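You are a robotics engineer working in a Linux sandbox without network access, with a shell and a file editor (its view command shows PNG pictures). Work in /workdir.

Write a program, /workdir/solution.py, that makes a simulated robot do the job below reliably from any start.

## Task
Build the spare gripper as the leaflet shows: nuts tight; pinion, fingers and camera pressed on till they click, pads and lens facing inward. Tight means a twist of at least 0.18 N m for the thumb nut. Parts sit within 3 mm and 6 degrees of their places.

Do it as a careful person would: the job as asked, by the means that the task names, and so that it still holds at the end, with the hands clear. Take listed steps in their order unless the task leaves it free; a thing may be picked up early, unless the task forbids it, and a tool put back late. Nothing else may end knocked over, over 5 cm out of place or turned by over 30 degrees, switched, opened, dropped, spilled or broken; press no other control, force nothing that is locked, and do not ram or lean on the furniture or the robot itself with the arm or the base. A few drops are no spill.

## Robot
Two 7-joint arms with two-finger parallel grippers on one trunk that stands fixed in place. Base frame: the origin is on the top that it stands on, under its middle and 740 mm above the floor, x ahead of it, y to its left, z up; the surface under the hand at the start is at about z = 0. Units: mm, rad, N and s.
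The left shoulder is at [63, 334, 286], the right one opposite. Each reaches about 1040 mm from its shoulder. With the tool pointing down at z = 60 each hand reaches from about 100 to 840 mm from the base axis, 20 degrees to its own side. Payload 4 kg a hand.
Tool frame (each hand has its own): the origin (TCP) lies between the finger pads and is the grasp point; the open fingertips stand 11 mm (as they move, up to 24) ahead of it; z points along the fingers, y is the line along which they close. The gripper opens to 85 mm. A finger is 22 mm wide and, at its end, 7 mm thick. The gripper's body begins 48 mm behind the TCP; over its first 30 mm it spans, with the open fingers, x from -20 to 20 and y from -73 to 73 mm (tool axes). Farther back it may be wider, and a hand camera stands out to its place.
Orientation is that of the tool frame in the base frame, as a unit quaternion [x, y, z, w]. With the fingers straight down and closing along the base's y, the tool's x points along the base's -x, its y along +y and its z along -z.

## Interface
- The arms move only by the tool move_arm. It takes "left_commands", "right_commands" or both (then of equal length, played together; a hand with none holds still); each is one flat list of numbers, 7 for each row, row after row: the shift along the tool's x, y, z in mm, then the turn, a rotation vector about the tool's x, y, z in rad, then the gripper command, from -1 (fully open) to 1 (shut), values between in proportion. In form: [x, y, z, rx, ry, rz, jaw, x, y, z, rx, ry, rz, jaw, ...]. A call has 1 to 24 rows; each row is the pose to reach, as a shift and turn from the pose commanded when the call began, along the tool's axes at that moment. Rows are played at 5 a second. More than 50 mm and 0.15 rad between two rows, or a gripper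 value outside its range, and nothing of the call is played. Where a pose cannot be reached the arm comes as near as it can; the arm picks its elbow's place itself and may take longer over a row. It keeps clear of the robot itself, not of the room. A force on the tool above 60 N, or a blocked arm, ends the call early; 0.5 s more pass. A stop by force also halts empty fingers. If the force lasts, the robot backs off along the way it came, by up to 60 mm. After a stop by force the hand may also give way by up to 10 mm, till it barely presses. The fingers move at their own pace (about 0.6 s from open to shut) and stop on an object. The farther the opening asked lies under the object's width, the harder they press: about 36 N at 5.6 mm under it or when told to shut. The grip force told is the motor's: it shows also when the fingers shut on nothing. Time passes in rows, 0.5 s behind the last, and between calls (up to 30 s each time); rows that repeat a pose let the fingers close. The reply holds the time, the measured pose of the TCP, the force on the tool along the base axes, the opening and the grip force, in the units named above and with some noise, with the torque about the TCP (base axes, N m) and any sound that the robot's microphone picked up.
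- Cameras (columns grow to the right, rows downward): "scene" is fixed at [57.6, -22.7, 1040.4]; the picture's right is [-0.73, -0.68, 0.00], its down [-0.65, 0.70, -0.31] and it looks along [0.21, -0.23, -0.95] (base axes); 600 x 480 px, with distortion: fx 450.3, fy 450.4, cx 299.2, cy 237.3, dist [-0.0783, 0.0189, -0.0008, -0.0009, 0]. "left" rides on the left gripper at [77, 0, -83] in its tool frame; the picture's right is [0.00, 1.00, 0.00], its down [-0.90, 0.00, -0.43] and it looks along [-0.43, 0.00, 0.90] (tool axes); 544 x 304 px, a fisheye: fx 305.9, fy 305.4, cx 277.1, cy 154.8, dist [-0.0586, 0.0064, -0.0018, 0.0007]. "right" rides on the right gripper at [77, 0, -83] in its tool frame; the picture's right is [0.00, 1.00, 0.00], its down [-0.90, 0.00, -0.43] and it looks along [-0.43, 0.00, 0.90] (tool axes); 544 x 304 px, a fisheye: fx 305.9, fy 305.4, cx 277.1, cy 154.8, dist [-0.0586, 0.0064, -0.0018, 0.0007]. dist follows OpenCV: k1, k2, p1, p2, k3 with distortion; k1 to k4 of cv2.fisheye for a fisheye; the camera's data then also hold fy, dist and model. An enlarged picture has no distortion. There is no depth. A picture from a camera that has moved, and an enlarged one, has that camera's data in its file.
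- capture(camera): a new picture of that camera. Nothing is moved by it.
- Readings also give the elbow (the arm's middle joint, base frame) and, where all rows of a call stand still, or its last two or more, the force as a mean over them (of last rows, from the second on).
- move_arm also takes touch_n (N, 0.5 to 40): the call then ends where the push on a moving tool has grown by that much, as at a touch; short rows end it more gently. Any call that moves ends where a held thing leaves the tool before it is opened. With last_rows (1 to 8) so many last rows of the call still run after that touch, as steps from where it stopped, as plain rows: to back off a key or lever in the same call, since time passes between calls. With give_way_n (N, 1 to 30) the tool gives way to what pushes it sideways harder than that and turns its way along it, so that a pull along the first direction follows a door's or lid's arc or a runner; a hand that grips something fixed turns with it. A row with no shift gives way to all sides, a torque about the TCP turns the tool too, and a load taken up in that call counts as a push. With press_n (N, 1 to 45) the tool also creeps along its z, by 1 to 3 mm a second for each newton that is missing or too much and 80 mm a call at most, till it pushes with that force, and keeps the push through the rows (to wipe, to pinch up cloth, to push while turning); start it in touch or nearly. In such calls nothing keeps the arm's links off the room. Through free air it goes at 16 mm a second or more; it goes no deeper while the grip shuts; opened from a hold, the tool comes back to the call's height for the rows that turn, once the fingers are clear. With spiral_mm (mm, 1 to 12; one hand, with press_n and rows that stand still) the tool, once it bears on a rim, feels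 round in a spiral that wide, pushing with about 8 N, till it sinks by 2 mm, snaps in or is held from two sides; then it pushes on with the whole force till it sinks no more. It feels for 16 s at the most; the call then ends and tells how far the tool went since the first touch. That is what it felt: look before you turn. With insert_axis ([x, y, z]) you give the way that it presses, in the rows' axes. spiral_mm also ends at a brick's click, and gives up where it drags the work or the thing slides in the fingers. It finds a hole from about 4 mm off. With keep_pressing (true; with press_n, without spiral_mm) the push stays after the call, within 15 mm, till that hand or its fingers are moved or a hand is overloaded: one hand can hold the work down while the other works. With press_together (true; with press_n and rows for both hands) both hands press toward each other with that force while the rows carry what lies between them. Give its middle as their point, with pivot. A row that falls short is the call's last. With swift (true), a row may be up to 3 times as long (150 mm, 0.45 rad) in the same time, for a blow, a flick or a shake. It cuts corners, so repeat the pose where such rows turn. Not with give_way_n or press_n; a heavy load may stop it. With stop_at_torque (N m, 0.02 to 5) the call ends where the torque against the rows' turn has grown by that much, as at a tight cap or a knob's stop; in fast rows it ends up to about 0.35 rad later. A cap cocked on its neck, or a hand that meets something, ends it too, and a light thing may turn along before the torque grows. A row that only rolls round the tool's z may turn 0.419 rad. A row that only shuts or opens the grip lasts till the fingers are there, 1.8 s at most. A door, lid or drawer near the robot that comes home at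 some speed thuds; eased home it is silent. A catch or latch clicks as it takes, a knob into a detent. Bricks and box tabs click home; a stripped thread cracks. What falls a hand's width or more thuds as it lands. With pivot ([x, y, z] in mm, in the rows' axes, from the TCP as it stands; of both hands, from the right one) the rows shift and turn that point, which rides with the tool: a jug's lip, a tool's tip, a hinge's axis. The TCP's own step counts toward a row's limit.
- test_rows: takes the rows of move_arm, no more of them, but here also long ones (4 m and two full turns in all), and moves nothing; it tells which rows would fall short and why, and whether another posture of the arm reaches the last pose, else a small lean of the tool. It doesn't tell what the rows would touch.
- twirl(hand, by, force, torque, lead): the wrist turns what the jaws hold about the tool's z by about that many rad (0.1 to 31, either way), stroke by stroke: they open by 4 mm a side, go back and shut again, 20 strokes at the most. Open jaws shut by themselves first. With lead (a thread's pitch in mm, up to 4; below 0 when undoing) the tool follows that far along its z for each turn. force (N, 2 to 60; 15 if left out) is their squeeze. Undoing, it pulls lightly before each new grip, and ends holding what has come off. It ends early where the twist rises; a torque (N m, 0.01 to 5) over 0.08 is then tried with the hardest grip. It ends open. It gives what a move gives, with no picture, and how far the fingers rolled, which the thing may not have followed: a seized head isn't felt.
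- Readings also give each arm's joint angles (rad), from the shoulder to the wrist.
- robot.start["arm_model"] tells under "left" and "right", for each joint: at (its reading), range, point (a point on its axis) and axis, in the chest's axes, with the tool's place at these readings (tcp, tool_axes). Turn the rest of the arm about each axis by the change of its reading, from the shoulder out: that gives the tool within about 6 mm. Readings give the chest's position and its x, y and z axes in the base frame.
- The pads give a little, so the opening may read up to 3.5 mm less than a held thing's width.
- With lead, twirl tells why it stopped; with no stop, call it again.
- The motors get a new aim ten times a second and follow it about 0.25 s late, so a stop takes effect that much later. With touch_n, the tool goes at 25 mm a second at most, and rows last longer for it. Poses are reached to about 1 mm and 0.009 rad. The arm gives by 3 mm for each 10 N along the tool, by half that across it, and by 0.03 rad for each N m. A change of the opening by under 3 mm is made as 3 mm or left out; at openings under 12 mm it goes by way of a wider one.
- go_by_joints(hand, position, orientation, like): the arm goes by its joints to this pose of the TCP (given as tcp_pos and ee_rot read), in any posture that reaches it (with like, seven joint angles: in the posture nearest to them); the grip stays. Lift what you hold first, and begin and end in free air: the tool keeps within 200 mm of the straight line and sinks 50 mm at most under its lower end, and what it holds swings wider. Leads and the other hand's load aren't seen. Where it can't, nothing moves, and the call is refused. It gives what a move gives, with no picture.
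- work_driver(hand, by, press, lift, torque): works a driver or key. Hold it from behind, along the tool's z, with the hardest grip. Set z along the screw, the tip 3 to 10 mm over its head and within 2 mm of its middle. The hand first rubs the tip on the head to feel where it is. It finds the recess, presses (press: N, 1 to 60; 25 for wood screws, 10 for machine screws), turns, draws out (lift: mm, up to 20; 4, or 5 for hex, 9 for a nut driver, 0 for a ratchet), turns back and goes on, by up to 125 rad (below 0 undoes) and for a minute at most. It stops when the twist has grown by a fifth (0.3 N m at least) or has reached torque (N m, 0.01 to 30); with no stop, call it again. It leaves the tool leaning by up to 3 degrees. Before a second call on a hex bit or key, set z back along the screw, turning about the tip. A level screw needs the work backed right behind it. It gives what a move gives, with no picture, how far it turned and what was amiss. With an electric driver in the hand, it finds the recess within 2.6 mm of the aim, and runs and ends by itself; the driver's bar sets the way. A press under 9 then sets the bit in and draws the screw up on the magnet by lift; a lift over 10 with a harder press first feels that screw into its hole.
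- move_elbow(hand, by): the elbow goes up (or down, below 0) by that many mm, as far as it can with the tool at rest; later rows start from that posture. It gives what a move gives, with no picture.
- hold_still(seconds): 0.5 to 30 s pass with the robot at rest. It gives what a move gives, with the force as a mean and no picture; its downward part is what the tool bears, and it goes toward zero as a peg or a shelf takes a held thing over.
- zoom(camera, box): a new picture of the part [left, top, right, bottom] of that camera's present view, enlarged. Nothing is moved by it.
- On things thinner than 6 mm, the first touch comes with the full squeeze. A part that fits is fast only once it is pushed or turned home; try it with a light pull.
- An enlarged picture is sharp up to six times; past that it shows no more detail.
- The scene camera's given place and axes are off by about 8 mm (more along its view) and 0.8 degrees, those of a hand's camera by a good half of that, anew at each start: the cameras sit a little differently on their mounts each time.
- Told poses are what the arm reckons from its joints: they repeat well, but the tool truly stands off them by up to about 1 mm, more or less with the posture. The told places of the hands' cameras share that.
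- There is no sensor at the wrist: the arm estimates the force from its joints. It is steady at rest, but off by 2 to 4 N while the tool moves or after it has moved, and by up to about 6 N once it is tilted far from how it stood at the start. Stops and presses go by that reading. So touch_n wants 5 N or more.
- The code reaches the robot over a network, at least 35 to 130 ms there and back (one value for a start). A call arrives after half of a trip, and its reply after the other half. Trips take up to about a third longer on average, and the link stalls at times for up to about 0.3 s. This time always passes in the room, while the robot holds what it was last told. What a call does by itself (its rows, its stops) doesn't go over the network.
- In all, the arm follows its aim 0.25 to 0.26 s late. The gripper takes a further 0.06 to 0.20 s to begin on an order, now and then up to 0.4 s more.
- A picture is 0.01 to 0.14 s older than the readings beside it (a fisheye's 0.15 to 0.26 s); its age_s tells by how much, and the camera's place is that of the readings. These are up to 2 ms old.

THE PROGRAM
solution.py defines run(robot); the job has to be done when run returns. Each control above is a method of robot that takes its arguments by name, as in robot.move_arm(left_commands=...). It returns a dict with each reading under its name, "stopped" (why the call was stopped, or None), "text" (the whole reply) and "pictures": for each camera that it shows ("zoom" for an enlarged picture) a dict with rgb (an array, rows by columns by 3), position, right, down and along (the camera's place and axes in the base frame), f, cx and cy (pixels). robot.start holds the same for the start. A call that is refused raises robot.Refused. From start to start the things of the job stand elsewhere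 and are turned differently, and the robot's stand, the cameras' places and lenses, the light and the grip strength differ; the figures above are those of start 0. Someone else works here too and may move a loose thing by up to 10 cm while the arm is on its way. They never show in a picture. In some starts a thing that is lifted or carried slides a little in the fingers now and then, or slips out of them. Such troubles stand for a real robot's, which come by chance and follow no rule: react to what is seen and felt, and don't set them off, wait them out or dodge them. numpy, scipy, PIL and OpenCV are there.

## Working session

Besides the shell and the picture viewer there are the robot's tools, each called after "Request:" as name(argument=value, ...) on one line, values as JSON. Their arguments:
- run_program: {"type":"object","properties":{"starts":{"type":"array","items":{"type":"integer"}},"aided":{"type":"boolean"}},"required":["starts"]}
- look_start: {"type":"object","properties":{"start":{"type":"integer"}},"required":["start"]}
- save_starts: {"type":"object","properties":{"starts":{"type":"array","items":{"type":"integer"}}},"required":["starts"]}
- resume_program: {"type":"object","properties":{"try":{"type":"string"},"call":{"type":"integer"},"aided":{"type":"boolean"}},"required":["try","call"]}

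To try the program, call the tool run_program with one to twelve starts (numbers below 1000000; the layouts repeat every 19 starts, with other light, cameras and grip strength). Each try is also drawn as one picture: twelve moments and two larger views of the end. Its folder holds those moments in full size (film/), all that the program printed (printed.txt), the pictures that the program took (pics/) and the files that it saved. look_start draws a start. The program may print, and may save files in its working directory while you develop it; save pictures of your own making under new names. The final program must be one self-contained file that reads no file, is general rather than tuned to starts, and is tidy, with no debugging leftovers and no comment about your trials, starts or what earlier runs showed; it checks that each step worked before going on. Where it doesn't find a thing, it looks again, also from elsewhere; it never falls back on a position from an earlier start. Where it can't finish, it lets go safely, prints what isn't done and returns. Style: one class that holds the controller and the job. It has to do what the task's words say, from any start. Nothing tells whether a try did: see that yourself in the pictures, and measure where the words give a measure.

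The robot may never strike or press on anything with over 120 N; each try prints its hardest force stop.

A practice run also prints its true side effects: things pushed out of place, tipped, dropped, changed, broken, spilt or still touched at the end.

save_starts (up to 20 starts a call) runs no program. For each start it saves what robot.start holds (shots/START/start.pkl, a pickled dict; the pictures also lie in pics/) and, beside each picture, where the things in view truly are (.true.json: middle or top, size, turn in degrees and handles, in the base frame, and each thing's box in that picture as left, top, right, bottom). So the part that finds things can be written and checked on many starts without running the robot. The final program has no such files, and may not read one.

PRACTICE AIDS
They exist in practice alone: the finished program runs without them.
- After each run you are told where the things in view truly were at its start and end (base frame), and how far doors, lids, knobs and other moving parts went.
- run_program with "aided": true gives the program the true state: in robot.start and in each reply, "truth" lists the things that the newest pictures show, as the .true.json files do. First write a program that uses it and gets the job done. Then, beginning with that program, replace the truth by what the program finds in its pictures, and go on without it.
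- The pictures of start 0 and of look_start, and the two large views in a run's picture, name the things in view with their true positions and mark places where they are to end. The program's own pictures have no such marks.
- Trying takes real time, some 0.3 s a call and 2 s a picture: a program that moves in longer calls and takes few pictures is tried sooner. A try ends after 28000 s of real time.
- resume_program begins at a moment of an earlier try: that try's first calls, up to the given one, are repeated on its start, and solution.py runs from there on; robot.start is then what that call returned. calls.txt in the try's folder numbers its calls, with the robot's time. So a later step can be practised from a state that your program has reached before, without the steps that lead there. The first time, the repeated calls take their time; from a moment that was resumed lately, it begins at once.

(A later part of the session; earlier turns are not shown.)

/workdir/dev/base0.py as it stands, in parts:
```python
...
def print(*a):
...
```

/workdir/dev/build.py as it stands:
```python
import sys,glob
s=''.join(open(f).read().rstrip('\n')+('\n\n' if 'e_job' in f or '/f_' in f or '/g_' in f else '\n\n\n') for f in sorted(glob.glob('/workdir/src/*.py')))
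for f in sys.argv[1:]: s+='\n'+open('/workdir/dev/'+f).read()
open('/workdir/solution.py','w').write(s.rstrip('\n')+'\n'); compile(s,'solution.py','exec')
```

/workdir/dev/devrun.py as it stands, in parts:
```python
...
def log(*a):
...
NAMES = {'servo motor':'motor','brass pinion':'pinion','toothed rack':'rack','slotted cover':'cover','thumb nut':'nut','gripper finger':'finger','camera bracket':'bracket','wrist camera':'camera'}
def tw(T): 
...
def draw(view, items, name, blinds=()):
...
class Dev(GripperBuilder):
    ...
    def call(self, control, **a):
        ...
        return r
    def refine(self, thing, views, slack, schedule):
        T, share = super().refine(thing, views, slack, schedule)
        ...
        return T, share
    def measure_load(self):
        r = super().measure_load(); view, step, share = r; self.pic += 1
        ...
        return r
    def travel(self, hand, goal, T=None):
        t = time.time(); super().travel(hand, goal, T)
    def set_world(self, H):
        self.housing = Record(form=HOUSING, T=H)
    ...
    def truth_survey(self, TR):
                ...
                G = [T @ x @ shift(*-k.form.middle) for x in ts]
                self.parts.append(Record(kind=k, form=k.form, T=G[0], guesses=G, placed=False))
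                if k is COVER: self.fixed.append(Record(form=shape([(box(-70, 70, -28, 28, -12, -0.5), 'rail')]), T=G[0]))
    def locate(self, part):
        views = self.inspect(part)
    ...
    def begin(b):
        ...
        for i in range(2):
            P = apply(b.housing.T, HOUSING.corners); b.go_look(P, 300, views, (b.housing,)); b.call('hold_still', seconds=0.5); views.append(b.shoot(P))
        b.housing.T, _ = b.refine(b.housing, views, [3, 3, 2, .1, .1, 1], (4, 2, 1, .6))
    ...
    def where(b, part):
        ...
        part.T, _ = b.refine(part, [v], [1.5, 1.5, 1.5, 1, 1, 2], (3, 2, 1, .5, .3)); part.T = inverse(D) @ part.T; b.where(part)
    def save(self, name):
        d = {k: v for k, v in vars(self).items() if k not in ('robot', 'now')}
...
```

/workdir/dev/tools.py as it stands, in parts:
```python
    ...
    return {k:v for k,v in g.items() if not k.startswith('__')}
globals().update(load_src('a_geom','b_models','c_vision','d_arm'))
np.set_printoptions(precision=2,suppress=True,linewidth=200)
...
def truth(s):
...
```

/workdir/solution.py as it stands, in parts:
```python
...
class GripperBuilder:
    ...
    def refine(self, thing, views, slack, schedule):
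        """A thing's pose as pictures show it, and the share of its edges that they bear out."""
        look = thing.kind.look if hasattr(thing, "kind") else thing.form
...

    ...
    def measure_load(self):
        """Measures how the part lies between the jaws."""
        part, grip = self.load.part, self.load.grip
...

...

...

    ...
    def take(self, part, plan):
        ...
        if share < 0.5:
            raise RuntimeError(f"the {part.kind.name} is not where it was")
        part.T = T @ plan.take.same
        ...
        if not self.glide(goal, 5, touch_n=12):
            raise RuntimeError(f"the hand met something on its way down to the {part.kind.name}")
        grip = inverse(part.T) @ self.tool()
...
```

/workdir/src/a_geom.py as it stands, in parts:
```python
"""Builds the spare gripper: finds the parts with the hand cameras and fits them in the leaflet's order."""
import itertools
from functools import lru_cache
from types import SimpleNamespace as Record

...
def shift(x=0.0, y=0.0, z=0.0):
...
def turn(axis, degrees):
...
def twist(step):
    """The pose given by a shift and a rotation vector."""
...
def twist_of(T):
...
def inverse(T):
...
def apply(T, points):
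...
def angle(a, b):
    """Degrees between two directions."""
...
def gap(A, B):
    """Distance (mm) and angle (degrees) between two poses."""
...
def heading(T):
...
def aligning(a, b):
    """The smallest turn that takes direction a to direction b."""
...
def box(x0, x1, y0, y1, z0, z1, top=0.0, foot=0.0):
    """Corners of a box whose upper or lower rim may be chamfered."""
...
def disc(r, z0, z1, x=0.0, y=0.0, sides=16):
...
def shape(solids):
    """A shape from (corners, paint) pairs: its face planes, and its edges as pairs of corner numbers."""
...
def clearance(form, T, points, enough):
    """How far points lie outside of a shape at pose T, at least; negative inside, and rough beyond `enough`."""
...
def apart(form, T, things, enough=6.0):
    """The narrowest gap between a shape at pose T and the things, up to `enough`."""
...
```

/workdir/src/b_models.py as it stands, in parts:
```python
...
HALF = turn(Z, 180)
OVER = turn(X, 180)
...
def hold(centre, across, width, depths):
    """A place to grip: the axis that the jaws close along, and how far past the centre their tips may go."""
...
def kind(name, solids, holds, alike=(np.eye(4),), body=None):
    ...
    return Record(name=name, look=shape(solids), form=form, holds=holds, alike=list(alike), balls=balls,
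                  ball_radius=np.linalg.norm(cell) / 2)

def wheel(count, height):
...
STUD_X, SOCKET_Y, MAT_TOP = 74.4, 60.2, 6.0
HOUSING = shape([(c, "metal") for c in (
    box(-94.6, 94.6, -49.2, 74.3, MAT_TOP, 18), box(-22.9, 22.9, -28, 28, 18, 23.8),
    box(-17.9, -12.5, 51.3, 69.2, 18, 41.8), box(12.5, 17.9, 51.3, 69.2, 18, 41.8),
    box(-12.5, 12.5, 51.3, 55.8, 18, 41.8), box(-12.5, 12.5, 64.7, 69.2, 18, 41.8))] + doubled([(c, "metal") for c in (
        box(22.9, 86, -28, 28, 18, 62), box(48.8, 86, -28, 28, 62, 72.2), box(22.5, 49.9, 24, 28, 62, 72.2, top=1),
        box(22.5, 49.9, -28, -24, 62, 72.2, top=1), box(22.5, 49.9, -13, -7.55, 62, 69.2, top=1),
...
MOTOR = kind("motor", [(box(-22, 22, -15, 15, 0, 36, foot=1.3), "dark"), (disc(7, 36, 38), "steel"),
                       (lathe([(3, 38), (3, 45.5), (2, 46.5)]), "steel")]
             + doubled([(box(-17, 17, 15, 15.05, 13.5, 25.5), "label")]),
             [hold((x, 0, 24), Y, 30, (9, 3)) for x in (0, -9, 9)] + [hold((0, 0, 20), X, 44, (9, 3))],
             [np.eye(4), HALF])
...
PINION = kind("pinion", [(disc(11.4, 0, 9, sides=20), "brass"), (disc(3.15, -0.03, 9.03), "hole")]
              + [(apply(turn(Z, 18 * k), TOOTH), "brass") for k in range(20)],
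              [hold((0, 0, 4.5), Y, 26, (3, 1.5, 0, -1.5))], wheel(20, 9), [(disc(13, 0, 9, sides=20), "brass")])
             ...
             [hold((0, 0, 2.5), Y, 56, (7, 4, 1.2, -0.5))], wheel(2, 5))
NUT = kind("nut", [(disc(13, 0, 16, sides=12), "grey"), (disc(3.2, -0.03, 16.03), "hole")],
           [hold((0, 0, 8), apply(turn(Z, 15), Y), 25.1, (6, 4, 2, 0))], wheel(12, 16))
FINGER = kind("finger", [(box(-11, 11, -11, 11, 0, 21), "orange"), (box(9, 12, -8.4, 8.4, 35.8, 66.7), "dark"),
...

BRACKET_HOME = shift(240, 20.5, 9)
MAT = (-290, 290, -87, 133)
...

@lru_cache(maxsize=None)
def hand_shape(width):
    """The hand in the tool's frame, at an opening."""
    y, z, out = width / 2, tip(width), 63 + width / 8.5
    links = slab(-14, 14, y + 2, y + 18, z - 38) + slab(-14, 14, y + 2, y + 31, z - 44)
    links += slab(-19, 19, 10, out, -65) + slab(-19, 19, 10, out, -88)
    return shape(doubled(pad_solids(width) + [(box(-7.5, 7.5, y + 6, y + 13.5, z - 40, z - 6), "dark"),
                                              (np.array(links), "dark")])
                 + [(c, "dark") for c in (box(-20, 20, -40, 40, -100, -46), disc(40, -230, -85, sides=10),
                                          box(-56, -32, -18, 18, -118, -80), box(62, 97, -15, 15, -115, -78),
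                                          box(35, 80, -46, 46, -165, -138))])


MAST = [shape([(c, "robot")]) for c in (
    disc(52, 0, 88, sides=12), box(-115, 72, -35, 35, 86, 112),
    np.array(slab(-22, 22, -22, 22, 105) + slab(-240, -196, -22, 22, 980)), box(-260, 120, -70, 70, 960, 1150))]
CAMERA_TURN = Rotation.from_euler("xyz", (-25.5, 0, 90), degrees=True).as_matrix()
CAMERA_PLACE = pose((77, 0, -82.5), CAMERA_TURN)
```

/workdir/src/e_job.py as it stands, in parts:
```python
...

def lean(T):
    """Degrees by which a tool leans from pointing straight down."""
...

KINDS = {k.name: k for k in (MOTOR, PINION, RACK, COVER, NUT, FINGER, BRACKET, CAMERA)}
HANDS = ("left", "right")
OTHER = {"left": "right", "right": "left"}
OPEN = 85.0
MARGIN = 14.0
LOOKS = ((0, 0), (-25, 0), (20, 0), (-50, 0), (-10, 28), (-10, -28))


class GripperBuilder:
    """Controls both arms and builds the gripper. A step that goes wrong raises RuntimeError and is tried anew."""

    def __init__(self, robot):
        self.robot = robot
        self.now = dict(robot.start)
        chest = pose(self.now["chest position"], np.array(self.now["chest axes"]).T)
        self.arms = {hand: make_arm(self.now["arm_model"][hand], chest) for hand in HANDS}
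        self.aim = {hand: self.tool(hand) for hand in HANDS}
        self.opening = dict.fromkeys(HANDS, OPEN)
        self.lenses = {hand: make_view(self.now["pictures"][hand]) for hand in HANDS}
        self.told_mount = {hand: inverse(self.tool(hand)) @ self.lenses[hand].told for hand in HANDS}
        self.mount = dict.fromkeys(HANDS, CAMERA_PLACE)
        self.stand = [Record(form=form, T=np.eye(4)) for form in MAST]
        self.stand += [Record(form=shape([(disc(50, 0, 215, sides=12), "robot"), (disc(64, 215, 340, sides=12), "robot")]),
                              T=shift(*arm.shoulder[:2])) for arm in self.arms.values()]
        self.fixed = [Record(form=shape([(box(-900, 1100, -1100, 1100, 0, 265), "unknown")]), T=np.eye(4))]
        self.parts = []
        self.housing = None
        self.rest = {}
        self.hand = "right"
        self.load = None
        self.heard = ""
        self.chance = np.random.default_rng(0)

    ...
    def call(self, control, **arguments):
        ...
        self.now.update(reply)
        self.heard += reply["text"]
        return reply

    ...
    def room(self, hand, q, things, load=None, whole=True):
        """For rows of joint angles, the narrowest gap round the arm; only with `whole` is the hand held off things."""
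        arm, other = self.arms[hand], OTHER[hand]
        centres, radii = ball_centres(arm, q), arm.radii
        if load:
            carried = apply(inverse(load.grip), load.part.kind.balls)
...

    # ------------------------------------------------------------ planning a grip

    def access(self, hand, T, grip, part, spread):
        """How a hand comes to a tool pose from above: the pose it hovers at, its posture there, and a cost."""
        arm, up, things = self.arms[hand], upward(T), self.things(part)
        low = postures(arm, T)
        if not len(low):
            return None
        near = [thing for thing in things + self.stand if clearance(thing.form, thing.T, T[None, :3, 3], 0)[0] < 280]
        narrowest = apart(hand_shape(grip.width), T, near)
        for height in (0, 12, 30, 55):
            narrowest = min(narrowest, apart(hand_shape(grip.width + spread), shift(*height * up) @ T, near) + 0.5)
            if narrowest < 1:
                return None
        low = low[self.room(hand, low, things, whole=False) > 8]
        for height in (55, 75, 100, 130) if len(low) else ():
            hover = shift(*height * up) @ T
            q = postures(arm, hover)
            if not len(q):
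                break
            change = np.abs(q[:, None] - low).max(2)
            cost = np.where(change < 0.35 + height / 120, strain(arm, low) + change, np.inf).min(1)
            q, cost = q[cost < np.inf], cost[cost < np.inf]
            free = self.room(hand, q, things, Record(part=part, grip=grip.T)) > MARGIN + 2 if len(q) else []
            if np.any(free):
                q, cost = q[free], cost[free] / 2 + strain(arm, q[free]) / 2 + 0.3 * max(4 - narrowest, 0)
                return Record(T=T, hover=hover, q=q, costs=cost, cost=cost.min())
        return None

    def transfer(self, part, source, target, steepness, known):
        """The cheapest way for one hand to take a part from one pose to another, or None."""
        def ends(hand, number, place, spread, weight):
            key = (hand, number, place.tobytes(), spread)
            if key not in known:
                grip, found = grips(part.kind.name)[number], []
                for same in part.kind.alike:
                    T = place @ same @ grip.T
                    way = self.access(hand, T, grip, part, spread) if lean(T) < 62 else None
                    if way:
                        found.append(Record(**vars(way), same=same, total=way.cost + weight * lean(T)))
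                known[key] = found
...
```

View /workdir/runs/016_start1/film.png

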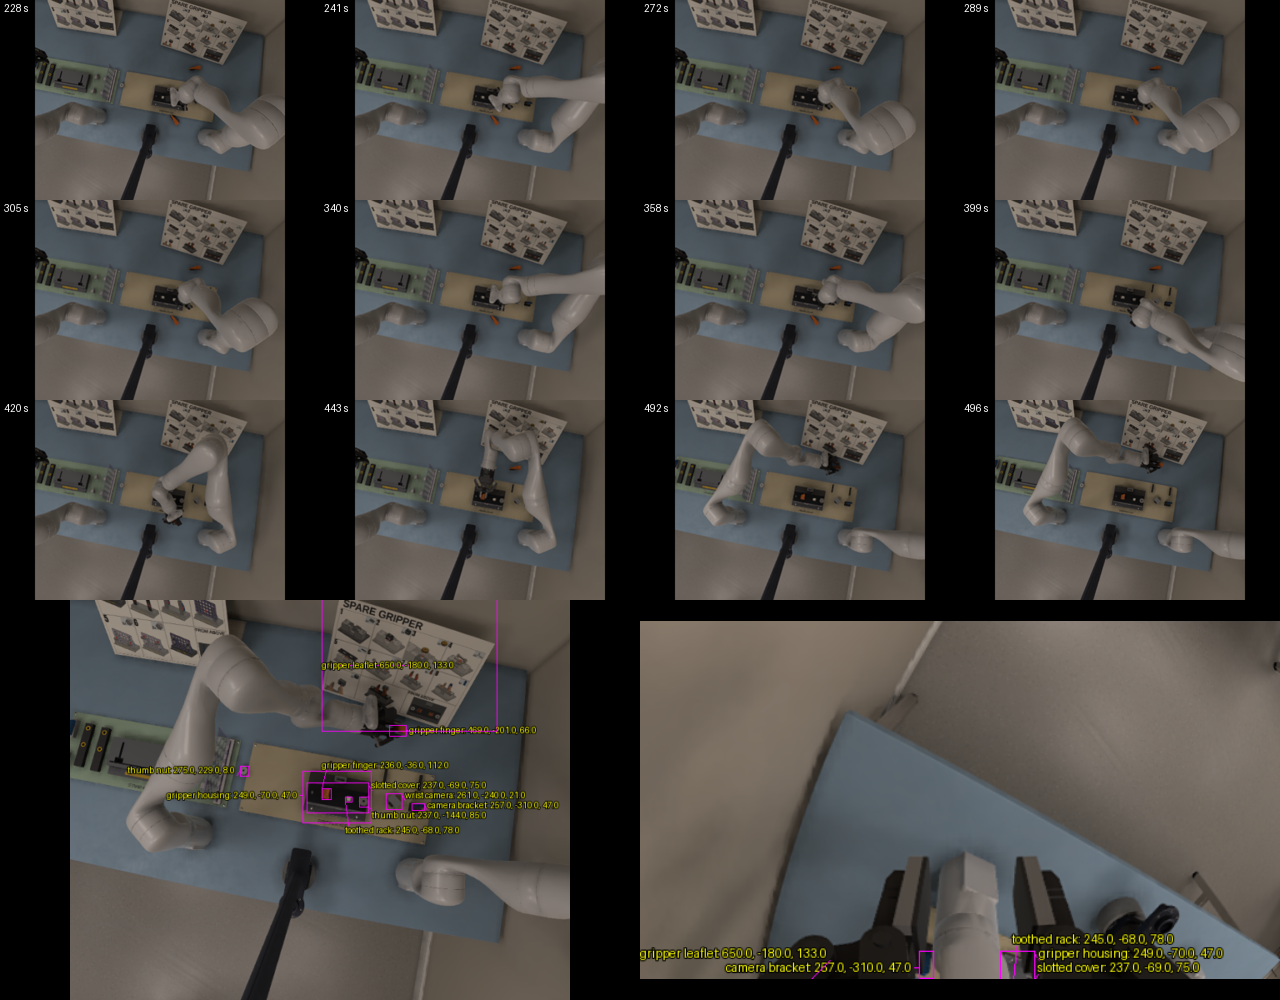

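```bash
cd /workdir && python - <<'E'
s=open('src/b_models.py').read()
s=s.replace('''NUT = kind("nut", [(disc(13, 0, 16, sides=12), "grey"), (disc(3.2, -0.03, 16.03), "hole")],
           [hold((0, 0, 8), apply(turn(Z, 15), Y), 25.1, (6, 4, 2, 0))], wheel(12, 16))''','''NUT = kind("nut", [(disc(13, 4, 16, sides=12), "grey"), (disc(7, 0, 4), "grey"), (disc(3.2, -0.03, 16.03), "hole")],
           [hold((0, 0, 9), apply(turn(Z, 15), Y), 25.1, (6.5, 4.5, 2.5, 0.5))], wheel(12, 16)[:12])''')
s=s.replace('''BRACKET_HOME =''','''KINDS = {k.name: k for k in (MOTOR, PINION, RACK, COVER, NUT, FINGER, BRACKET, CAMERA)}


def step(name, part, seat, entry, on=None, button=None, thread=0.0):
    """A step of the leaflet.

    The seat is given in the frame of the housing, or of the part of the step named by `on`. The part meets its
    guides `entry` over the seat, is clicked home by a push on its `button`, or is screwed down by `thread`.
    """
    return Record(name=name, kind=part, seat=seat, entry=entry, on=on, button=button, thread=thread)


STEPS = [step("motor", MOTOR, shift(z=24), 48),
         step("pinion", PINION, shift(z=38), 9, "motor", (0, 0, 9)),
         step("first rack", RACK, shift(-34, 0, 62), 11),
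         step("second rack", RACK, HALF @ shift(-34, 0, 62), 11),
         step("cover", COVER, shift(z=72.2), 22),
         step("first nut", NUT, shift(STUD_X, 0, 77.2), 5, thread=6),
         step("second nut", NUT, shift(-STUD_X, 0, 77.2), 5, thread=6),
         step("first finger", FINGER, shift(z=16), 16, "first rack", (5.5, 0, 67.6)),
         step("second finger", FINGER, shift(z=16), 16, "second rack", (5.5, 0, 67.6)),
         step("bracket", BRACKET, shift(0, SOCKET_Y, 18), 24),
         step("camera", CAMERA, shift(z=65), 10, "bracket", (0, 0, 30))]

BRACKET_HOME =''')
open('src/b_models.py','w').write(s)

s=open('src/e_job.py').read()
s=s.replace('KINDS = {k.name: k for k in (MOTOR, PINION, RACK, COVER, NUT, FINGER, BRACKET, CAMERA)}\n','')
s=s.replace('''HANDS = ("left", "right")''','''def nearest_alike(kind, T, wanted):
    """The same pose of a part, named so that it lies nearest to a wanted one."""
    return max((T @ same for same in kind.alike), key=lambda P: np.trace(P[:3, :3].T @ wanted[:3, :3]))


def lean_cost(T, weight):
    return weight * lean(T) * (1 + lean(T) / 50)


HANDS = ("left", "right")''')
s=s.replace('''        self.heard = ""
''','''        self.placed = {}
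        self.failed = []
        self.clicked = False
''')
s=s.replace('''        self.heard += reply["text"]
        return reply''','''        for sound in re.findall(r"snap|click|pop", "".join(re.findall(r"heard:.*", reply["text"]))):
            self.clicked = sound != "pop"
        return reply''')
s=s.replace('''        arm, other = self.arms[hand], OTHER[hand]
        centres, radii''','''        arm, other = self.arms[hand], OTHER[hand]
        things = things + [LOW_THINGS] if whole else things
        centres, radii''')
s=s.replace('''OPEN = 85.0''','''LOW_THINGS = Record(form=shape([(box(-1200, 1200, -1200, 1200, -50, 36), "unknown")]), T=np.eye(4))
OPEN = 85.0''')
a=s.index("    # ------------------------------------------------------------ planning a grip")
s=s[:a]+'''    # ------------------------------------------------------------ planning a grip

    def hand_room(self, T, width, things):
        near = [thing for thing in things + self.stand if clearance(thing.form, thing.T, T[None, :3, 3], 0)[0] < 280]
        return apart(hand_shape(round(width)), T, near)

    def access(self, hand, T, width, spread, things, load=None):
        """How a hand comes down to a tool pose: the pose it hovers at, its postures there and their costs; or None."""
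        arm, up = self.arms[hand], upward(T)
        low = postures(arm, T)
        if not len(low):
            return None
        narrowest = self.hand_room(T, width, things)
        for height in (0, 12, 30, 55):
            narrowest = min(narrowest, self.hand_room(shift(*height * up) @ T, width + spread, things) + 0.5)
            if narrowest < 1:
                return None
        low = low[self.room(hand, low, things, whole=False) > 8]
        extra = 0.3 * max(4 - narrowest, 0) + sum(4 * (h == hand) * max(1 - np.dot(gap(T, P), (1 / 60, 1 / 40)), 0)
                                                  for h, P in self.failed)
        for height in (55, 75, 100, 130) if len(low) else ():
            hover = shift(*height * up) @ T
            q = postures(arm, hover)
            if not len(q):
                break
            change = np.abs(q[:, None] - low).max(2)
            costs = np.where(change < 0.35 + height / 120, strain(arm, low) + change, np.inf).min(1)
            good = (costs < np.inf) & (self.room(hand, q, things, load) > MARGIN + 2)
            if good.any():
                costs = (costs + strain(arm, q))[good] / 2 + extra
                return Record(hand=hand, T=T, hover=hover, q=q[good], costs=costs, cost=costs.min())
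        return None

    def ways(self, hand, part, grip, place, spread, weight):
        """All ways down for a hand that grips a part at a pose, one for each like turn of the part."""
        found, things = [], self.things(part)
        for same in part.kind.alike:
            T = place @ same @ grip.T
            way = lean(T) < MOST_LEAN and self.access(hand, T, grip.width, spread, things, Record(part=part, grip=grip.T))
            if way:
                found.append(Record(**vars(way), same=same, total=way.cost + lean_cost(T, weight)))
        return found

    def transfer(self, part, source, target, weight, known, limit=np.inf):
        """The cheapest way under a limit for one hand to take a part from one pose to another, or None."""
        def ends(hand, number, place, spread, weight):
            key = (hand, number, place.tobytes(), spread)
            if key not in known:
                known[key] = self.ways(hand, part, choices[number], place, spread, weight)
            return known[key]

        def least_leans(place):
            ups = (place @ np.array(part.kind.alike))[:, 2, :3]
            return np.degrees(np.arccos(np.clip(-ups @ np.array([g.T[:3, 2] for g in choices]).T, -1, 1))).min(0)

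        choices, best = grips(part.kind.name), None
        leans = np.array([least_leans(source), least_leans(target)])
        bounds = [g.cost for g in choices] + [TAKE_WEIGHT, weight] @ (leans * (1 + leans / 50))
        for number in np.argsort(bounds):
            if bounds[number] + 0.9 > limit:
                break
            for hand in HANDS if leans[:, number].max() < MOST_LEAN else ():
                takes = ends(hand, number, source, TAKE_SPREAD, TAKE_WEIGHT)
                for take, put in itertools.product(takes, ends(hand, number, target, SPREAD, weight) if takes else ()):
                    turned = angle(take.T[:3, 0], put.T[:3, 0]) / 150
                    cost = choices[number].cost + take.total + put.total + turned + 0.7 * (hand != self.hand)
                    if cost < limit:
                        limit, best = cost, Record(cost=cost, grip=choices[number], take=take, put=put, target=target)
        return best

    def free_spots(self, part):
        """Level places with room to set a part down, spread over the work area, the handiest first."""
        x, y = np.mgrid[-320:400:20, -240:220:20].reshape(2, -1)
        inset = np.minimum.reduce([x - MAT[0], MAT[1] - x, y - MAT[2], MAT[3] - y])
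        spots = apply(self.housing.T, np.c_[x, y, np.where(inset > 0, MAT_TOP, 0)])
        room = np.min([clearance(thing.form, thing.T, spots + [0, 0, 7], 150) for thing in self.things(part) + self.stand
                       if thing.form.high[2] > MAT_TOP], 0) - part.form.radius
        reach = np.array([np.linalg.norm(spots - arm.shoulder * [1, 1, 0], axis=1) for arm in self.arms.values()])
        cost = np.abs(reach - 430).min(0) / 100 + np.hypot(x, y) / 200 - np.minimum(room, 70) / 25
        cost += sum(3 * (np.linalg.norm(spots - T[:3, 3], axis=1) < 70) for _, T in self.failed)
        chosen = []
        for k in np.argsort(cost):
            if room[k] > 25 and abs(inset[k]) > part.form.radius + 4:
                if all(np.linalg.norm(spots[k] - other) > 110 for other in chosen):
                    chosen.append(spots[k])
        return chosen[:6]

    def plan(self, part, target):
        """How to take a part next: straight to its target, or to a free spot where it can be gripped better."""
        known, weight = {}, PUT_WEIGHTS.get(part.kind.name, PUT_WEIGHT)
        best = self.transfer(part, part.T, target, weight, known)
        limit = best.cost - REGRIP_COST - 3 * part.regrips if best else np.inf
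        spots = self.free_spots(part) if limit > 2 else []
        for spot, yaw in itertools.product(spots, range(0, 360 // min(len(part.kind.alike), 4), 45)):
            between = shift(*spot) @ turn(Z, heading(target) + yaw)
            first = self.transfer(part, part.T, between, TAKE_WEIGHT, known, limit - 1)
            second = first and self.transfer(part, between, target, weight, known, limit - first.cost)
            if second:
                best, limit = first, first.cost + second.cost - 0.3
        for rest in [] if best else sorted(rests(part.kind.name), key=lambda T: -T[2, 2]):
            if rest[2, 2] > part.T[2, 2] + 0.2 or part.regrips < 2:
                for spot, yaw in itertools.product(spots[:3], range(0, 360, 45)):
                    best = best or self.transfer(part, part.T, shift(*spot) @ turn(Z, yaw) @ rest, TAKE_WEIGHT, known)
        if not best:
            raise RuntimeError(f"no way to grip the {part.kind.name}")
        return best

    def hover(self, way):
        """Goes to where a way down begins, and makes sure that the arm can follow it."""
        self.failed.append((way.hand, way.T))
        q = way.q[(way.costs + self.effort(way.hand, way.q) - strain(self.arms[way.hand], way.q)).argmin()]
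        self.travel(way.hand, q, way.hover)
        if not self.reachable(self.line(way.T, 25)):
            raise RuntimeError("the arm cannot follow the way down")

    def reachable(self, poses):
        return not any("fall short" in key for key in self.call("test_rows", **self.rows(poses)))
'''
s=s.replace("MARGIN = 14.0\n",'''MARGIN = 14.0
MOST_LEAN = 62.0
TAKE_SPREAD, SPREAD = 12, 7
TAKE_WEIGHT, PUT_WEIGHT, PUT_WEIGHTS, REGRIP_COST = 0.02, 0.045, {"nut": 0.08, "pinion": 0.06}, 2.5
''')
s=s.replace('''def lean(T):''','''@lru_cache(maxsize=None)
def rests(name):
    """The poses in which a kind of part can lie on a level top, over the origin."""
    kind, found = KINDS[name], []
    volumes = [ConvexHull(corners).volume * (paint != "hole") for corners, paint in kind.form.solids]
    centre = np.average([corners.mean(0) for corners, _ in kind.form.solids], 0, volumes)
    hull = shape([(kind.form.corners[ConvexHull(kind.form.corners.round()).vertices].round(), "hull")])
    for plane in sorted(hull.planes, key=lambda plane: plane[2]):
        down = plane[:3]
        foot = centre - (down @ centre + plane[3]) * down
        inside = np.sort(hull.planes[:, :3] @ foot + hull.planes[:, 3])[-2] < -0.25
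        if inside and all(angle(same[:3, :3] @ down, -T[2, :3]) > 5 for T in found for same in kind.alike):
            T = aligning(down, -Z)
            found.append(shift(*-apply(T, kind.form.middle)[:2], -apply(T, kind.form.corners)[:, 2].min()) @ T)
    return found


def lean(T):''')
open('src/e_job.py','w').write(s)
s=open('src/a_geom.py').read().replace("import itertools\n","import itertools\nimport re\n"); open('src/a_geom.py','w').write(s)
E
cat > src/f_work.py <<'E'
    # ------------------------------------------------------------ measuring

    def settle(self):
        self.call("hold_still", seconds=0.5)

    def refine(self, thing, T, views, slack, schedule):
        """A thing's pose as pictures show it, and the share of its edges that they bear out."""
        blinds = self.blinds(thing)
        if self.load:
            blinds.append((self.load.part.form, self.tool() @ inverse(self.load.grip)))
        return fit_pose(thing.kind.look if hasattr(thing, "kind") else thing.form, T, views, slack, schedule, blinds)

    def inspect(self, points, distance, without):
        """Pictures of some points from two sides."""
        views = []
        for _ in range(2):
            self.go_look(points, distance, views, without)
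            self.settle()
            views.append(self.shoot(points, 25))
        return views

    def sight_housing(self):
        """Takes the housing, with all that is fitted to it, to be where the hand's camera sees it from here."""
        T, share = self.refine(self.housing, self.site, [self.shoot()], [1, 1, 0.7, 0.1, 0.1, 0.3], (3, 2, 1, 0.7, 0.5))
        change = (T if share > 0.5 and gap(T, self.site)[0] < 4 else self.site) @ inverse(self.housing.T)
        for thing in [self.housing, *self.placed.values()]:
            thing.T = change @ thing.T

    def measure_load(self):
        """Measures how the part lies between the jaws."""
        part, grip = self.load.part, self.load.grip
        view = self.shoot(apply(self.tool() @ inverse(grip), part.form.corners), 20)
        centre = shift(z=tip(view.width) - 8)
        spin = np.abs(grip[2, :3]) if len(part.kind.alike) > 4 else np.zeros(3)
        stiffness = 1 / np.r_[2.5, 0.2, 2.5, np.radians(np.maximum([0.5, 5, 0.5], 8 * spin))] ** 2

        def place(numbers, _):
            return view.tool @ centre @ twist(numbers) @ inverse(centre) @ inverse(grip), view.T

        def fit(x, z, pitch):
            start = [x, 0, z, 0, np.radians(pitch), 0]
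            return fit_edges(part.kind.look, [view], place, start, stiffness, (3, 2, 1, 0.5, 0.3, 0.2))

        numbers, share, _ = fit(0, 0, 0)
        if share < 0.72:
            slid = [fit(*start) for start in itertools.product((-4, 0, 4), (0, 4, 8), (-12, 0, 12))]
            numbers, share, _ = max(slid + [(numbers, share + 0.03, None)], key=lambda result: result[1])
        if share < 0.45:
            raise RuntimeError(f"the {part.kind.name} lies askew in the jaws")
        self.load.grip = inverse(place(numbers, view)[0]) @ view.tool
        return view, numbers, share

    def seat_of(self, step):
        return (self.placed[step.on] if step.on else self.housing).T @ step.seat

    def sight_base(self, step):
        """Measures the fitted part that a step builds on, if the camera sees enough of it."""
        base = self.placed[step.on]
        top = base.form.corners[base.form.corners[:, 2] > base.form.high[2] - 12]
        tilt = 1.5 if base.kind is BRACKET else 0.02
        T, share = self.refine(base, base.T, [self.shoot(apply(base.T, top), 25)], [1, 1, 0.02, tilt, tilt, 0.5],
                               (2, 1, 0.5, 0.3))
        if share > 0.55:
            base.T = T

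    # ------------------------------------------------------------ taking and putting

    def take(self, part, plan):
        """Grips a part and lifts it."""
        self.hover(plan.take)
        self.set_jaws(plan.grip.width + TAKE_SPREAD)
        view = self.shoot(apply(part.T, part.form.corners), 20)
        T, share = self.refine(part, part.T, [view], [1, 1, 0.15, 0.3, 0.3, 1], (3, 1.5, 0.8, 0.5, 0.3))
        if share < 0.5:
            self.failed.pop()
            raise RuntimeError(f"the {part.kind.name} is not where it was")
        part.T = T @ plan.take.same
        goal = part.T @ plan.grip.T
        if not (self.glide(shift(*min(part.form.high[2] + 8, 35) * upward(goal)) @ goal)
                and self.glide(goal, 5, touch_n=10)):
            raise RuntimeError(f"the hand met something on its way down to the {part.kind.name}")
        off = twist_of(inverse(goal) @ self.tool())[:3]
        self.set_jaws(0)
        if not -4 < self.width() - plan.grip.width < 2:
            raise RuntimeError(f"the jaws did not close on the {part.kind.name} as planned")
        self.load = Record(part=part, grip=plan.grip.T @ shift(off[0], 0, off[2]), width=self.width())
        if not self.glide(plan.take.hover, 12) or not self.holding():
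            raise RuntimeError(f"the {part.kind.name} did not come up with the hand")
        self.failed.pop()

    def holding(self):
        return self.load is not None and abs(self.width() - self.load.width) < 2.5

    def let_go(self):
        self.load.part.T = self.tool() @ inverse(self.load.grip)
        width, self.load = self.width(), None
        self.set_jaws(width + 1 + SPREAD)

    def line_up(self, target):
        """The tool's pose that sets the part in the jaws on a target, and the way down to it."""
        part = self.load.part
        held = self.tool() @ inverse(self.load.grip)
        target = nearest_alike(part.kind, target, held)
        if len(part.kind.alike) > 4:
            target = target @ turn(Z, heading(inverse(target) @ held))
        way = self.access(self.hand, shift(z=1) @ target @ self.load.grip, self.load.width, SPREAD, self.things(),
                          self.load)
        if not way:
            raise RuntimeError(f"the {part.kind.name} has slid too far in the jaws")
        return target @ self.load.grip

    def height_over(self, goal):
        return self.tool()[2, 3] - goal[2, 3]

    def press(self, force, seconds, **options):
        """Pushes straight down."""
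        self.play([self.aim[self.hand]] * round(5 * seconds), press_n=force,
                  insert_axis=(-self.aim[self.hand][2, :3]).tolist(), **options)

    def lower(self, goal, entry):
        """Lowers the tool with care to a little under a pose, or till it touches."""
        if not self.glide(shift(z=entry + 4) @ goal, 15):
            raise RuntimeError("the hand met something on its way down")
        self.glide(shift(z=-2.5) @ goal, 4, touch_n=6)

    def set_down(self, way, target):
        """Stands the part in the jaws on the bench and leaves it there."""
        self.hover(way)
        self.settle()
        self.measure_load()
        goal = self.line_up(target)
        self.lower(goal, 4)
        if self.height_over(goal) > 4 or not self.holding():
            raise RuntimeError("the spot for setting down is not free")
        self.let_go()
        self.glide(way.hover)
        self.failed.pop()

    def insert(self, step, way):
        """Guides the part in the jaws into its seat, feeling for the opening if need be, and lets go."""
        self.hover(way)
        allowed = 3.0 if step.button or step.thread else 2.0
        for _ in range(3):
            self.settle()
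            self.measure_load()
            self.sight_housing()
            if step.on:
                self.sight_base(step)
            goal = shift(z=step.thread) @ self.line_up(self.seat_of(step))
            self.lower(goal, step.entry)
            for options in ({}, {"spiral_mm": 2.5}):
                if self.height_over(goal) > allowed and self.holding():
                    self.press(8, 1.6, **options)
            if not self.holding():
                raise RuntimeError(f"the {step.kind.name} slipped out of the jaws")
            if self.height_over(goal) <= allowed:
                self.let_go()
                self.glide(shift(z=-step.thread) @ way.hover if step.thread else way.hover)
                self.failed.pop()
                return
            self.glide(shift(z=step.entry + 4) @ goal, 10)
            self.glide(way.hover)
        raise RuntimeError(f"the {step.kind.name} does not go in")

    def push(self, part, button, forces):
        """Presses on a part with the shut fingertips, harder each time, till it clicks."""
        top, things, found = apply(part.T, button), self.things(), []
        for pitch in (0, 10, 20, 30, 40):
            for hand, yaw, side in itertools.product(HANDS, range(0, 360, 30), (1, -1) if pitch else (0,)):
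                T = shift(*top + 2 * Z) @ turn(Z, yaw) @ OVER @ turn(Y, side * pitch) @ shift(8 * side, 0, -tip(0))
                way = self.access(hand, T, 0, 0, things)
                if way:
                    found.append((pitch / 10 + (way.costs + self.effort(hand, way.q)).min(), way))
            if found and min(cost for cost, _ in found) < pitch / 10 + 2.5:
                break
        if not found:
            raise RuntimeError(f"no way to press on the {part.kind.name}")
        way = min(found, key=lambda pair: pair[0])[1]
        self.hover(way)
        self.set_jaws(0)
        self.lower(shift(z=-4) @ way.T, 4)
        for force in forces:
            self.press(force, 1.2)
            if self.clicked:
                break
        self.glide(way.hover)
        self.set_jaws(OPEN)
        self.failed.pop()

    # ------------------------------------------------------------ nuts

    def plan_strokes(self, nut, seat):
        """The way down to a nut from which the hand can turn it farthest, and that turn to either side."""
        things, best = self.things(nut), Record(cost=np.inf)
        for pitch, side, hand in itertools.product((0, 12, 18, 24, 30, 36), (1, -1), HANDS):
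            if pitch / 12 > best.cost or side < 0 == pitch:
                continue
            depth = 6.5 - 7 * np.sin(np.radians(pitch))
            grip = shift(z=9) @ OVER @ turn(Y, side * pitch) @ shift(z=depth - tip(25))
            poses = [seat @ turn(Z, yaw) @ grip for yaw in range(0, 360, 15)]
            rings = [postures(self.arms[hand], T) for T in poses]
            rings = [q[self.room(hand, q, things, whole=False) > 15]
                     if len(q) and self.hand_room(T, 25 + SPREAD, things) > 0.5 else q[:0] for q, T in zip(rings, poses)]
            for k, T in enumerate(poses):
                way = len(rings[k]) and self.access(hand, T, 25, SPREAD, things + [nut] * 0)
                if way:
                    start = way.q[way.costs.argmin()]
                    way.q, way.costs = way.q[[way.costs.argmin()]], np.array([way.cost])
                    sweep = 15 * min(chain(start, [rings[(k + s * n) % 24] for n in range(7)]) - 1 for s in (1, -1))
                    cost = pitch / 12 + 150 / max(sweep, 1e-3) + way.cost / 2 + 0.7 * (hand != self.hand)
                    if sweep >= 15 and cost < best.cost:
                        best = Record(cost=cost, way=way, sweep=min(sweep, 85))
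        if best.cost == np.inf:
            raise RuntimeError("no room to turn the nut")
        return best.way, best.sweep

    def tighten(self, nut, step):
        """Runs a nut down its stud stroke by stroke, till it stands against the hardest grip twice running."""
        way, sweep = self.plan_strokes(nut, self.seat_of(step))
        before = self.housing.T
        self.hover(way)
        self.set_jaws(25 + SPREAD)
        self.sight_housing()
        middle = shift(z=0.8) @ self.housing.T @ inverse(before) @ way.T
        axis = shift(*self.seat_of(step)[:3, 3])
        stride = 22 if lean(middle) < 1 else 8

        def arc(first, last):
            angles = np.linspace(first, last, 2 + int(abs(last - first) / stride))[1:]
            return [axis @ shift(z=a / 200) @ turn(Z, a) @ inverse(axis) @ middle for a in angles]

        if not (self.glide(shift(z=24) @ middle) and self.glide(middle, 5, touch_n=10)):
            raise RuntimeError("the hand met something on its way down to the nut")
        while not (self.reachable(arc(0, sweep)) and self.reachable(arc(0, -sweep))):
            sweep -= 15
            if sweep < 15:
                raise RuntimeError("the arm cannot turn the nut")
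        at, turned, stood = 0.0, 0.0, 0
        while stood < 2:
            if turned > 360 * (step.thread + 3):
                raise RuntimeError("the nut turns without getting tight")
            self.play(arc(at, sweep))
            self.set_jaws(0)
            if abs(self.width() - 25.5) > 2.5:
                raise RuntimeError("the nut is not between the jaws")
            at, widths = sweep, []
            for end in (20 - sweep, 10 - sweep, -sweep):
                stopped = not self.play(arc(at, end), stop_at_torque=TIGHT_TORQUE) and self.now["stopped"]
                at = heading(self.tool() @ inverse(middle))
                widths.append(self.width())
                if stopped:
                    break
            stood = stood + 1 if stopped or np.ptp(widths) > 0.55 else 0
            turned += sweep - at
            self.set_jaws(25 + SPREAD)
        self.play(arc(at, 0))
        self.glide(way.hover)
        self.failed.pop()

    # ------------------------------------------------------------ the job

    def check(self, part, step):
        """Measures a part against its seat from where the hand hovers: how far it is off (mm), and its tilt."""
        self.set_jaws(OPEN)
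        self.sight_housing()
        seat = nearest_alike(part.kind, self.seat_of(step), part.T)
        if len(part.kind.alike) > 4:
            seat = seat @ turn(Z, heading(inverse(seat) @ part.T))
        view = self.shoot(apply(seat, part.form.corners), 25)
        spins = (0, 1 / 3, 2 / 3) if len(part.kind.alike) > 4 else (0,)
        fits = [self.refine(part, shift(z=height) @ seat @ turn(Z, spin * part.kind.period), [view],
                            [0.3, 0.3, 3, 0.5, 0.5, 3], (2, 1, 0.5, 0.3))
                for height, spin in itertools.product((0, 3, 6), spins)]
        T, share = max(fits, key=lambda fit: fit[1])
        if share < 0.5:
            raise RuntimeError(f"the {step.name} is not in its place")
        part.T = nearest_alike(part.kind, T, self.seat_of(step))
        return apply(inverse(self.seat_of(step)), apply(part.T, part.form.middle)) - part.form.middle

    def fit_part(self, step):
        """Takes a part of the step's kind to its seat."""
        while True:
            part = self.locate(step)
            plan = self.plan(part, shift(z=step.thread) @ self.seat_of(step))
            self.take(part, plan)
            if gap(plan.target, self.seat_of(step))[0] < 15:
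                break
            part.regrips += 1
            self.set_down(plan.put, plan.target)
            if part.regrips > 5:
                raise RuntimeError(f"the {step.kind.name} cannot be gripped the right way")
        self.clicked = False
        self.insert(step, plan.put)
        return part

    def make_fast(self, part, step):
        """Clicks or screws a part home, and checks where it sits."""
        if step.thread:
            self.tighten(part, step)
        elif step.button and not self.clicked:
            self.push(part, step.button, (22, 32, 44))
        off = self.check(part, step)
        if off[2] > 1.5 and not step.thread:
            self.push(part, step.button or part.kind.top, (22, 44) if step.button else (12,))
            off = self.check(part, step)
        if np.linalg.norm(off[:2]) > 2.5 or abs(off[2]) > 1.8:
            raise RuntimeError(f"the {step.name} sits {np.linalg.norm(off):.1f} mm off")
        return off

    def back_off(self):
        """After a mishap: lifts the hand clear, and sets down what it still holds."""
        self.settle()
        self.aim[self.hand] = self.tool()
        if self.load and not self.holding():
            self.load.part.T, self.load = shift(*self.tool()[:2, 3], 0), None
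        if not self.load:
            self.set_jaws(max(self.width() + SPREAD, 25))
        for _ in range(6):
            if self.room(self.hand, self.joints()[None], self.things(), self.load)[0] > MARGIN:
                break
            self.glide(shift(*25 * upward(self.tool())) @ self.aim[self.hand], 10)
        if self.load:
            part, grip = self.load.part, Record(T=self.load.grip, width=self.load.width)
            held = self.tool() @ inverse(grip.T)
            rest = max(rests(part.kind.name), key=lambda T: nearest_alike(part.kind, T, held)[2, :3] @ held[2, :3])
            targets = [shift(*spot) @ turn(Z, yaw) @ rest for spot in self.free_spots(part) for yaw in range(0, 360, 45)]
            found = [(way, T) for T in targets for way in self.ways(self.hand, part, grip, T, SPREAD, TAKE_WEIGHT)]
            if not found:
                raise RuntimeError(f"no place to set the {part.kind.name} down")
            self.set_down(*min(found, key=lambda pair: pair[0].total + self.effort(self.hand, pair[0].q).min()))

    def do(self, step):
        """Carries out a step of the leaflet; tells whether that worked."""
        self.failed = []
        for _ in range(ATTEMPTS):
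            try:
                if self.troubled:
                    self.back_off()
                self.troubled = True
                part = self.fit_part(step)
                self.make_fast(part, step)
                self.placed[step.name], self.troubled = part, False
                return True
            except RuntimeError as trouble:
                self.report(f"{step.name}: {trouble}")
        return False

    def report(self, text):
        print(text)
E
python - <<'E'
s=open('/workdir/src/e_job.py').read()
s=s.replace("        self.clicked = False\n","        self.clicked = False\n        self.troubled = False\n",1)
s=s.replace("        self.housing = None\n","        self.housing = None\n        self.site = None\n",1)
s=s.replace("MOST_LEAN = 62.0\n","MOST_LEAN = 62.0\nTIGHT_TORQUE = 0.35\nATTEMPTS = 8\n")
open('/workdir/src/e_job.py','w').write(s)
s=open('/workdir/src/d_arm.py').read()
s+='''def chain(start, rings):
    """Through how many of the sets of postures an arm can go on from a posture in small steps."""
    for count, q in enumerate(rings):
        change = np.abs(q - start).max(1)
        if not len(q) or change.min() > 0.75:
            return count
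        start = q[change.argmin()]
    return len(rings)
'''
open('/workdir/src/d_arm.py','w').write(s)
s=open('/workdir/src/b_models.py').read()
s=s.replace('''                  ball_radius=np.linalg.norm(cell) / 2)''','''                  ball_radius=np.linalg.norm(cell) / 2, top=(0, 0, form.high[2]),
                  period=360 / sum(same[2, 2] > 0 for same in alike))''')
open('/workdir/src/b_models.py','w').write(s)
s=open('/workdir/src/f_work.py').read().replace("things + [nut] * 0","things")
open('/workdir/src/f_work.py','w').write(s)
s=open('/workdir/dev/devrun.py').read()
a=s.index("    def refine("); b=s.index("    def measure_load")
s=s[:a]+'''    def refine(self, thing, T0, views, slack, schedule):
        T, share = super().refine(thing, T0, views, slack, schedule)
        nm = thing.kind.name if hasattr(thing, 'kind') else 'housing'; self.pic += 1
        log('fit', self.pic, nm, 'share', share, 'change', tw(inverse(T0) @ T))
        for i, v in enumerate(views): draw(v, [(thing.kind.look if hasattr(thing, 'kind') else thing.form, T)], 'f%03d_%d_%s' % (self.pic, i, nm), self.blinds(thing) + ([(self.load.part.form, self.tool() @ inverse(self.load.grip))] if self.load else []))
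        return T, share
    def report(self, text): log('TROUBLE', text); print(text)
    def swing(self, hand, goal, T=None):
        try: super().swing(hand, goal, T)
        except RuntimeError: log('SWING', hand, self.joints(hand).tolist(), goal.round(3).tolist(), self.joints(OTHER[hand]).tolist()); raise
    def plan(self, part, target):
        t = time.process_time(); p = super().plan(part, target)
        log('plan', p.cost, p.take.hand, 'leans', lean(p.take.T), lean(p.put.T), 'w', p.grip.width, 'to', (inverse(self.housing.T) @ p.target)[:3, 3], 'cpu', time.process_time() - t); return p
    def plan_strokes(self, *a):
        t = time.process_time(); r = super().plan_strokes(*a); log('strokes', r[0].hand, lean(r[0].T), r[1], 'cpu', time.process_time() - t); return r
    def check(self, part, step):
        off = super().check(part, step); log('CHECK', step.name, off, 'clicked', self.clicked); return off
    def lower(self, goal, entry):
        self.goal = goal; super().lower(goal, entry); self.left()
    def press(self, *a, **k): super().press(*a, **k); self.left()
    def left(b): log('left', (inverse(b.housing.T) @ b.tool())[:3, 3] - (inverse(b.housing.T) @ b.goal)[:3, 3])
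'''+s[b:]
a=s.index("    def travel("); b=s.index("    def set_world")
s=s[:a]+s[b:]
s=s.replace("guesses=G, placed=False))","regrips=0))")
a=s.index("    def locate("); b=s.index("    def save(")
s=s[:a]+'''    def guesses(self, t, k):
        T = shift(*t['centre']) @ turn(Z, t['yaw'])
        ts = [np.eye(4)] if t['tilt'] < 3 else [turn([np.cos(a), np.sin(a), 0], t['tilt']) for a in np.radians(np.arange(0, 360, 45))]
        return [T @ x @ shift(*-k.form.middle) for x in ts]
    def locate(self, step):
        loose = [p for p in self.parts if p.kind is step.kind and not any(p is q for q in self.placed.values())]
        part = loose[0]
        for k in range(2):
            views = self.inspect(apply(part.T, part.form.corners), 190 + part.form.radius, (part,))
            ts = [t for t in self.now['truth'] if NAMES.get(t['name']) == part.kind.name]
            ts = [t for t in ts if all(np.linalg.norm(np.array(t['centre']) - apply(p.T, p.form.middle)) > 6 for p in self.parts if p is not part and p.kind is part.kind)]
            if not ts: continue
            t = min(ts, key=lambda t: np.linalg.norm(np.array(t['centre']) - apply(part.T, part.form.middle)))
            far = np.linalg.norm(np.array(t['centre']) - apply(part.T, part.form.middle))
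            G = self.guesses(t, part.kind); log('truth', t['centre'], t['yaw'], t['tilt'], 'moved', far); part.T = G[0]
            if far < 15: break
        fits = [fit_pose(part.kind.look, T, views, [3, 3, 2, 6, 6, 6], (4, 3, 2, 1, .6), self.blinds(part)) for T in G]
        part.T, share = self.refine(part, max(fits, key=lambda f: f[1])[0], views, [2, 2, 2, 5, 5, 5], (1, .6, .4))
        return part
    def begin(b):
        import json
        s = int(os.getcwd().split('start')[-1]); TR = {}
        for c in ('scene', 'left', 'right'):
            for t in json.load(open(f'/workdir/shots/{s % 19}/pics/000_{c}.true.json'))['things']: TR[(t['name'], tuple(t['centre']))] = t
        b.truth_survey(list(TR.values())); log([p.kind.name for p in b.parts])
        for h in HANDS: log('calib', b.calibrate(h), tw(inverse(CAMERA_PLACE) @ b.mount[h]))
        b.choose_rests()
        views = b.inspect(apply(b.housing.T, HOUSING.corners), 300, (b.housing,))
        b.site = b.housing.T = b.refine(b.housing, b.housing.T, views, [3, 3, 2, .1, .1, 1], (4, 2, 1, .6))[0]
'''+s[b:]
open('/workdir/dev/devrun.py','w').write(s)
E
cat > dev/x1.py <<'E'
def main(robot):
    b = Dev(robot); b.begin()
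    for step in STEPS:
        log('=====', step.name)
        if not b.do(step): break
        b.save(step.name.replace(' ', '_'))
E
sed -i 's/^ATTEMPTS = 8/ATTEMPTS = 3/' src/e_job.py
python dev/build.py devrun.py x1.py; cd dev; sed -i "s/load_src('a_geom','b_models','c_vision','d_arm')/load_src('a_geom','b_models','c_vision','d_arm','e_job')/" tools.py; python -c "
from tools import *
import time
for k in KINDS:
  t=time.time(); print(k,len(grips(k)),round(time.time()-t,1),[np.round(T[2],1).tolist() for T in rests(k)])
N=['servo motor','toothed rack','slotted cover','camera bracket','thumb nut','gripper finger','brass pinion','wrist camera','gripper leaflet']
print([(s,len([t for t in truth(s) if t['name'] in N])) for s in range(19)])"
```

```text
motor 768 0.7 [[0.0, 0.0, 1.0, 0.0], [0.0, -1.0, 0.0, 15.0], [1.0, 0.0, 0.0, 22.0], [-0.5, 0.0, -0.9, 42.1], [-0.0, 0.0, -1.0, 46.5]]
pinion 384 0.1 [[0.0, 0.0, 1.0, 0.0], [1.0, 0.2, 0.0, 13.0], [0.7, 0.7, 0.0, 12.8]]
rack 448 0.4 [[0.0, 0.0, 1.0, 0.0], [1.0, 0.0, -0.1, 8.7], [0.0, 0.8, -0.6, 23.6]]
cover 296 0.3 [[0.0, 0.0, 1.0, 0.0], [0.0, 1.0, 0.0, 28.0], [1.0, 0.0, 0.0, 86.0]]
nut 384 0.3 [[0.0, 0.0, 1.0, 0.0], [0.9, -0.3, -0.0, 12.7], [-0.9, -0.3, -0.0, 12.7], [-0.0, 0.0, -1.0, 16.0]]
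finger 718 0.5 [[0.0, 0.0, 1.0, 0.0], [0.0, -1.0, -0.0, 11.9], [0.0, 1.0, -0.0, 11.9], [1.0, 0.0, -0.3, 16.2]]
bracket 384 0.1 [[0.0, 0.0, 1.0, 0.0], [1.0, 0.0, 0.0, 12.0], [0.0, 1.0, 0.0, 4.0], [-0.0, 0.0, -1.0, 75.0]]
camera 384 0.1 [[0.0, 0.0, 1.0, 0.0], [0.0, 0.9, 0.5, 10.6], [-1.0, 0.0, 0.0, 19.0], [1.0, 0.0, 0.0, 19.0], [0.0, -1.0, 0.0, 12.0], [0.0, 1.0, 0.0, 17.0], [-0.0, 0.0, -1.0, 30.0]]
[(0, 12), (1, 12), (2, 12), (3, 12), (4, 12), (5, 11), (6, 12), (7, 11), (8, 12), (9, 12), (10, 12), (11, 11), (12, 12), (13, 12), (14, 12), (15, 12), (16, 12), (17, 12), (18, 12)]
```

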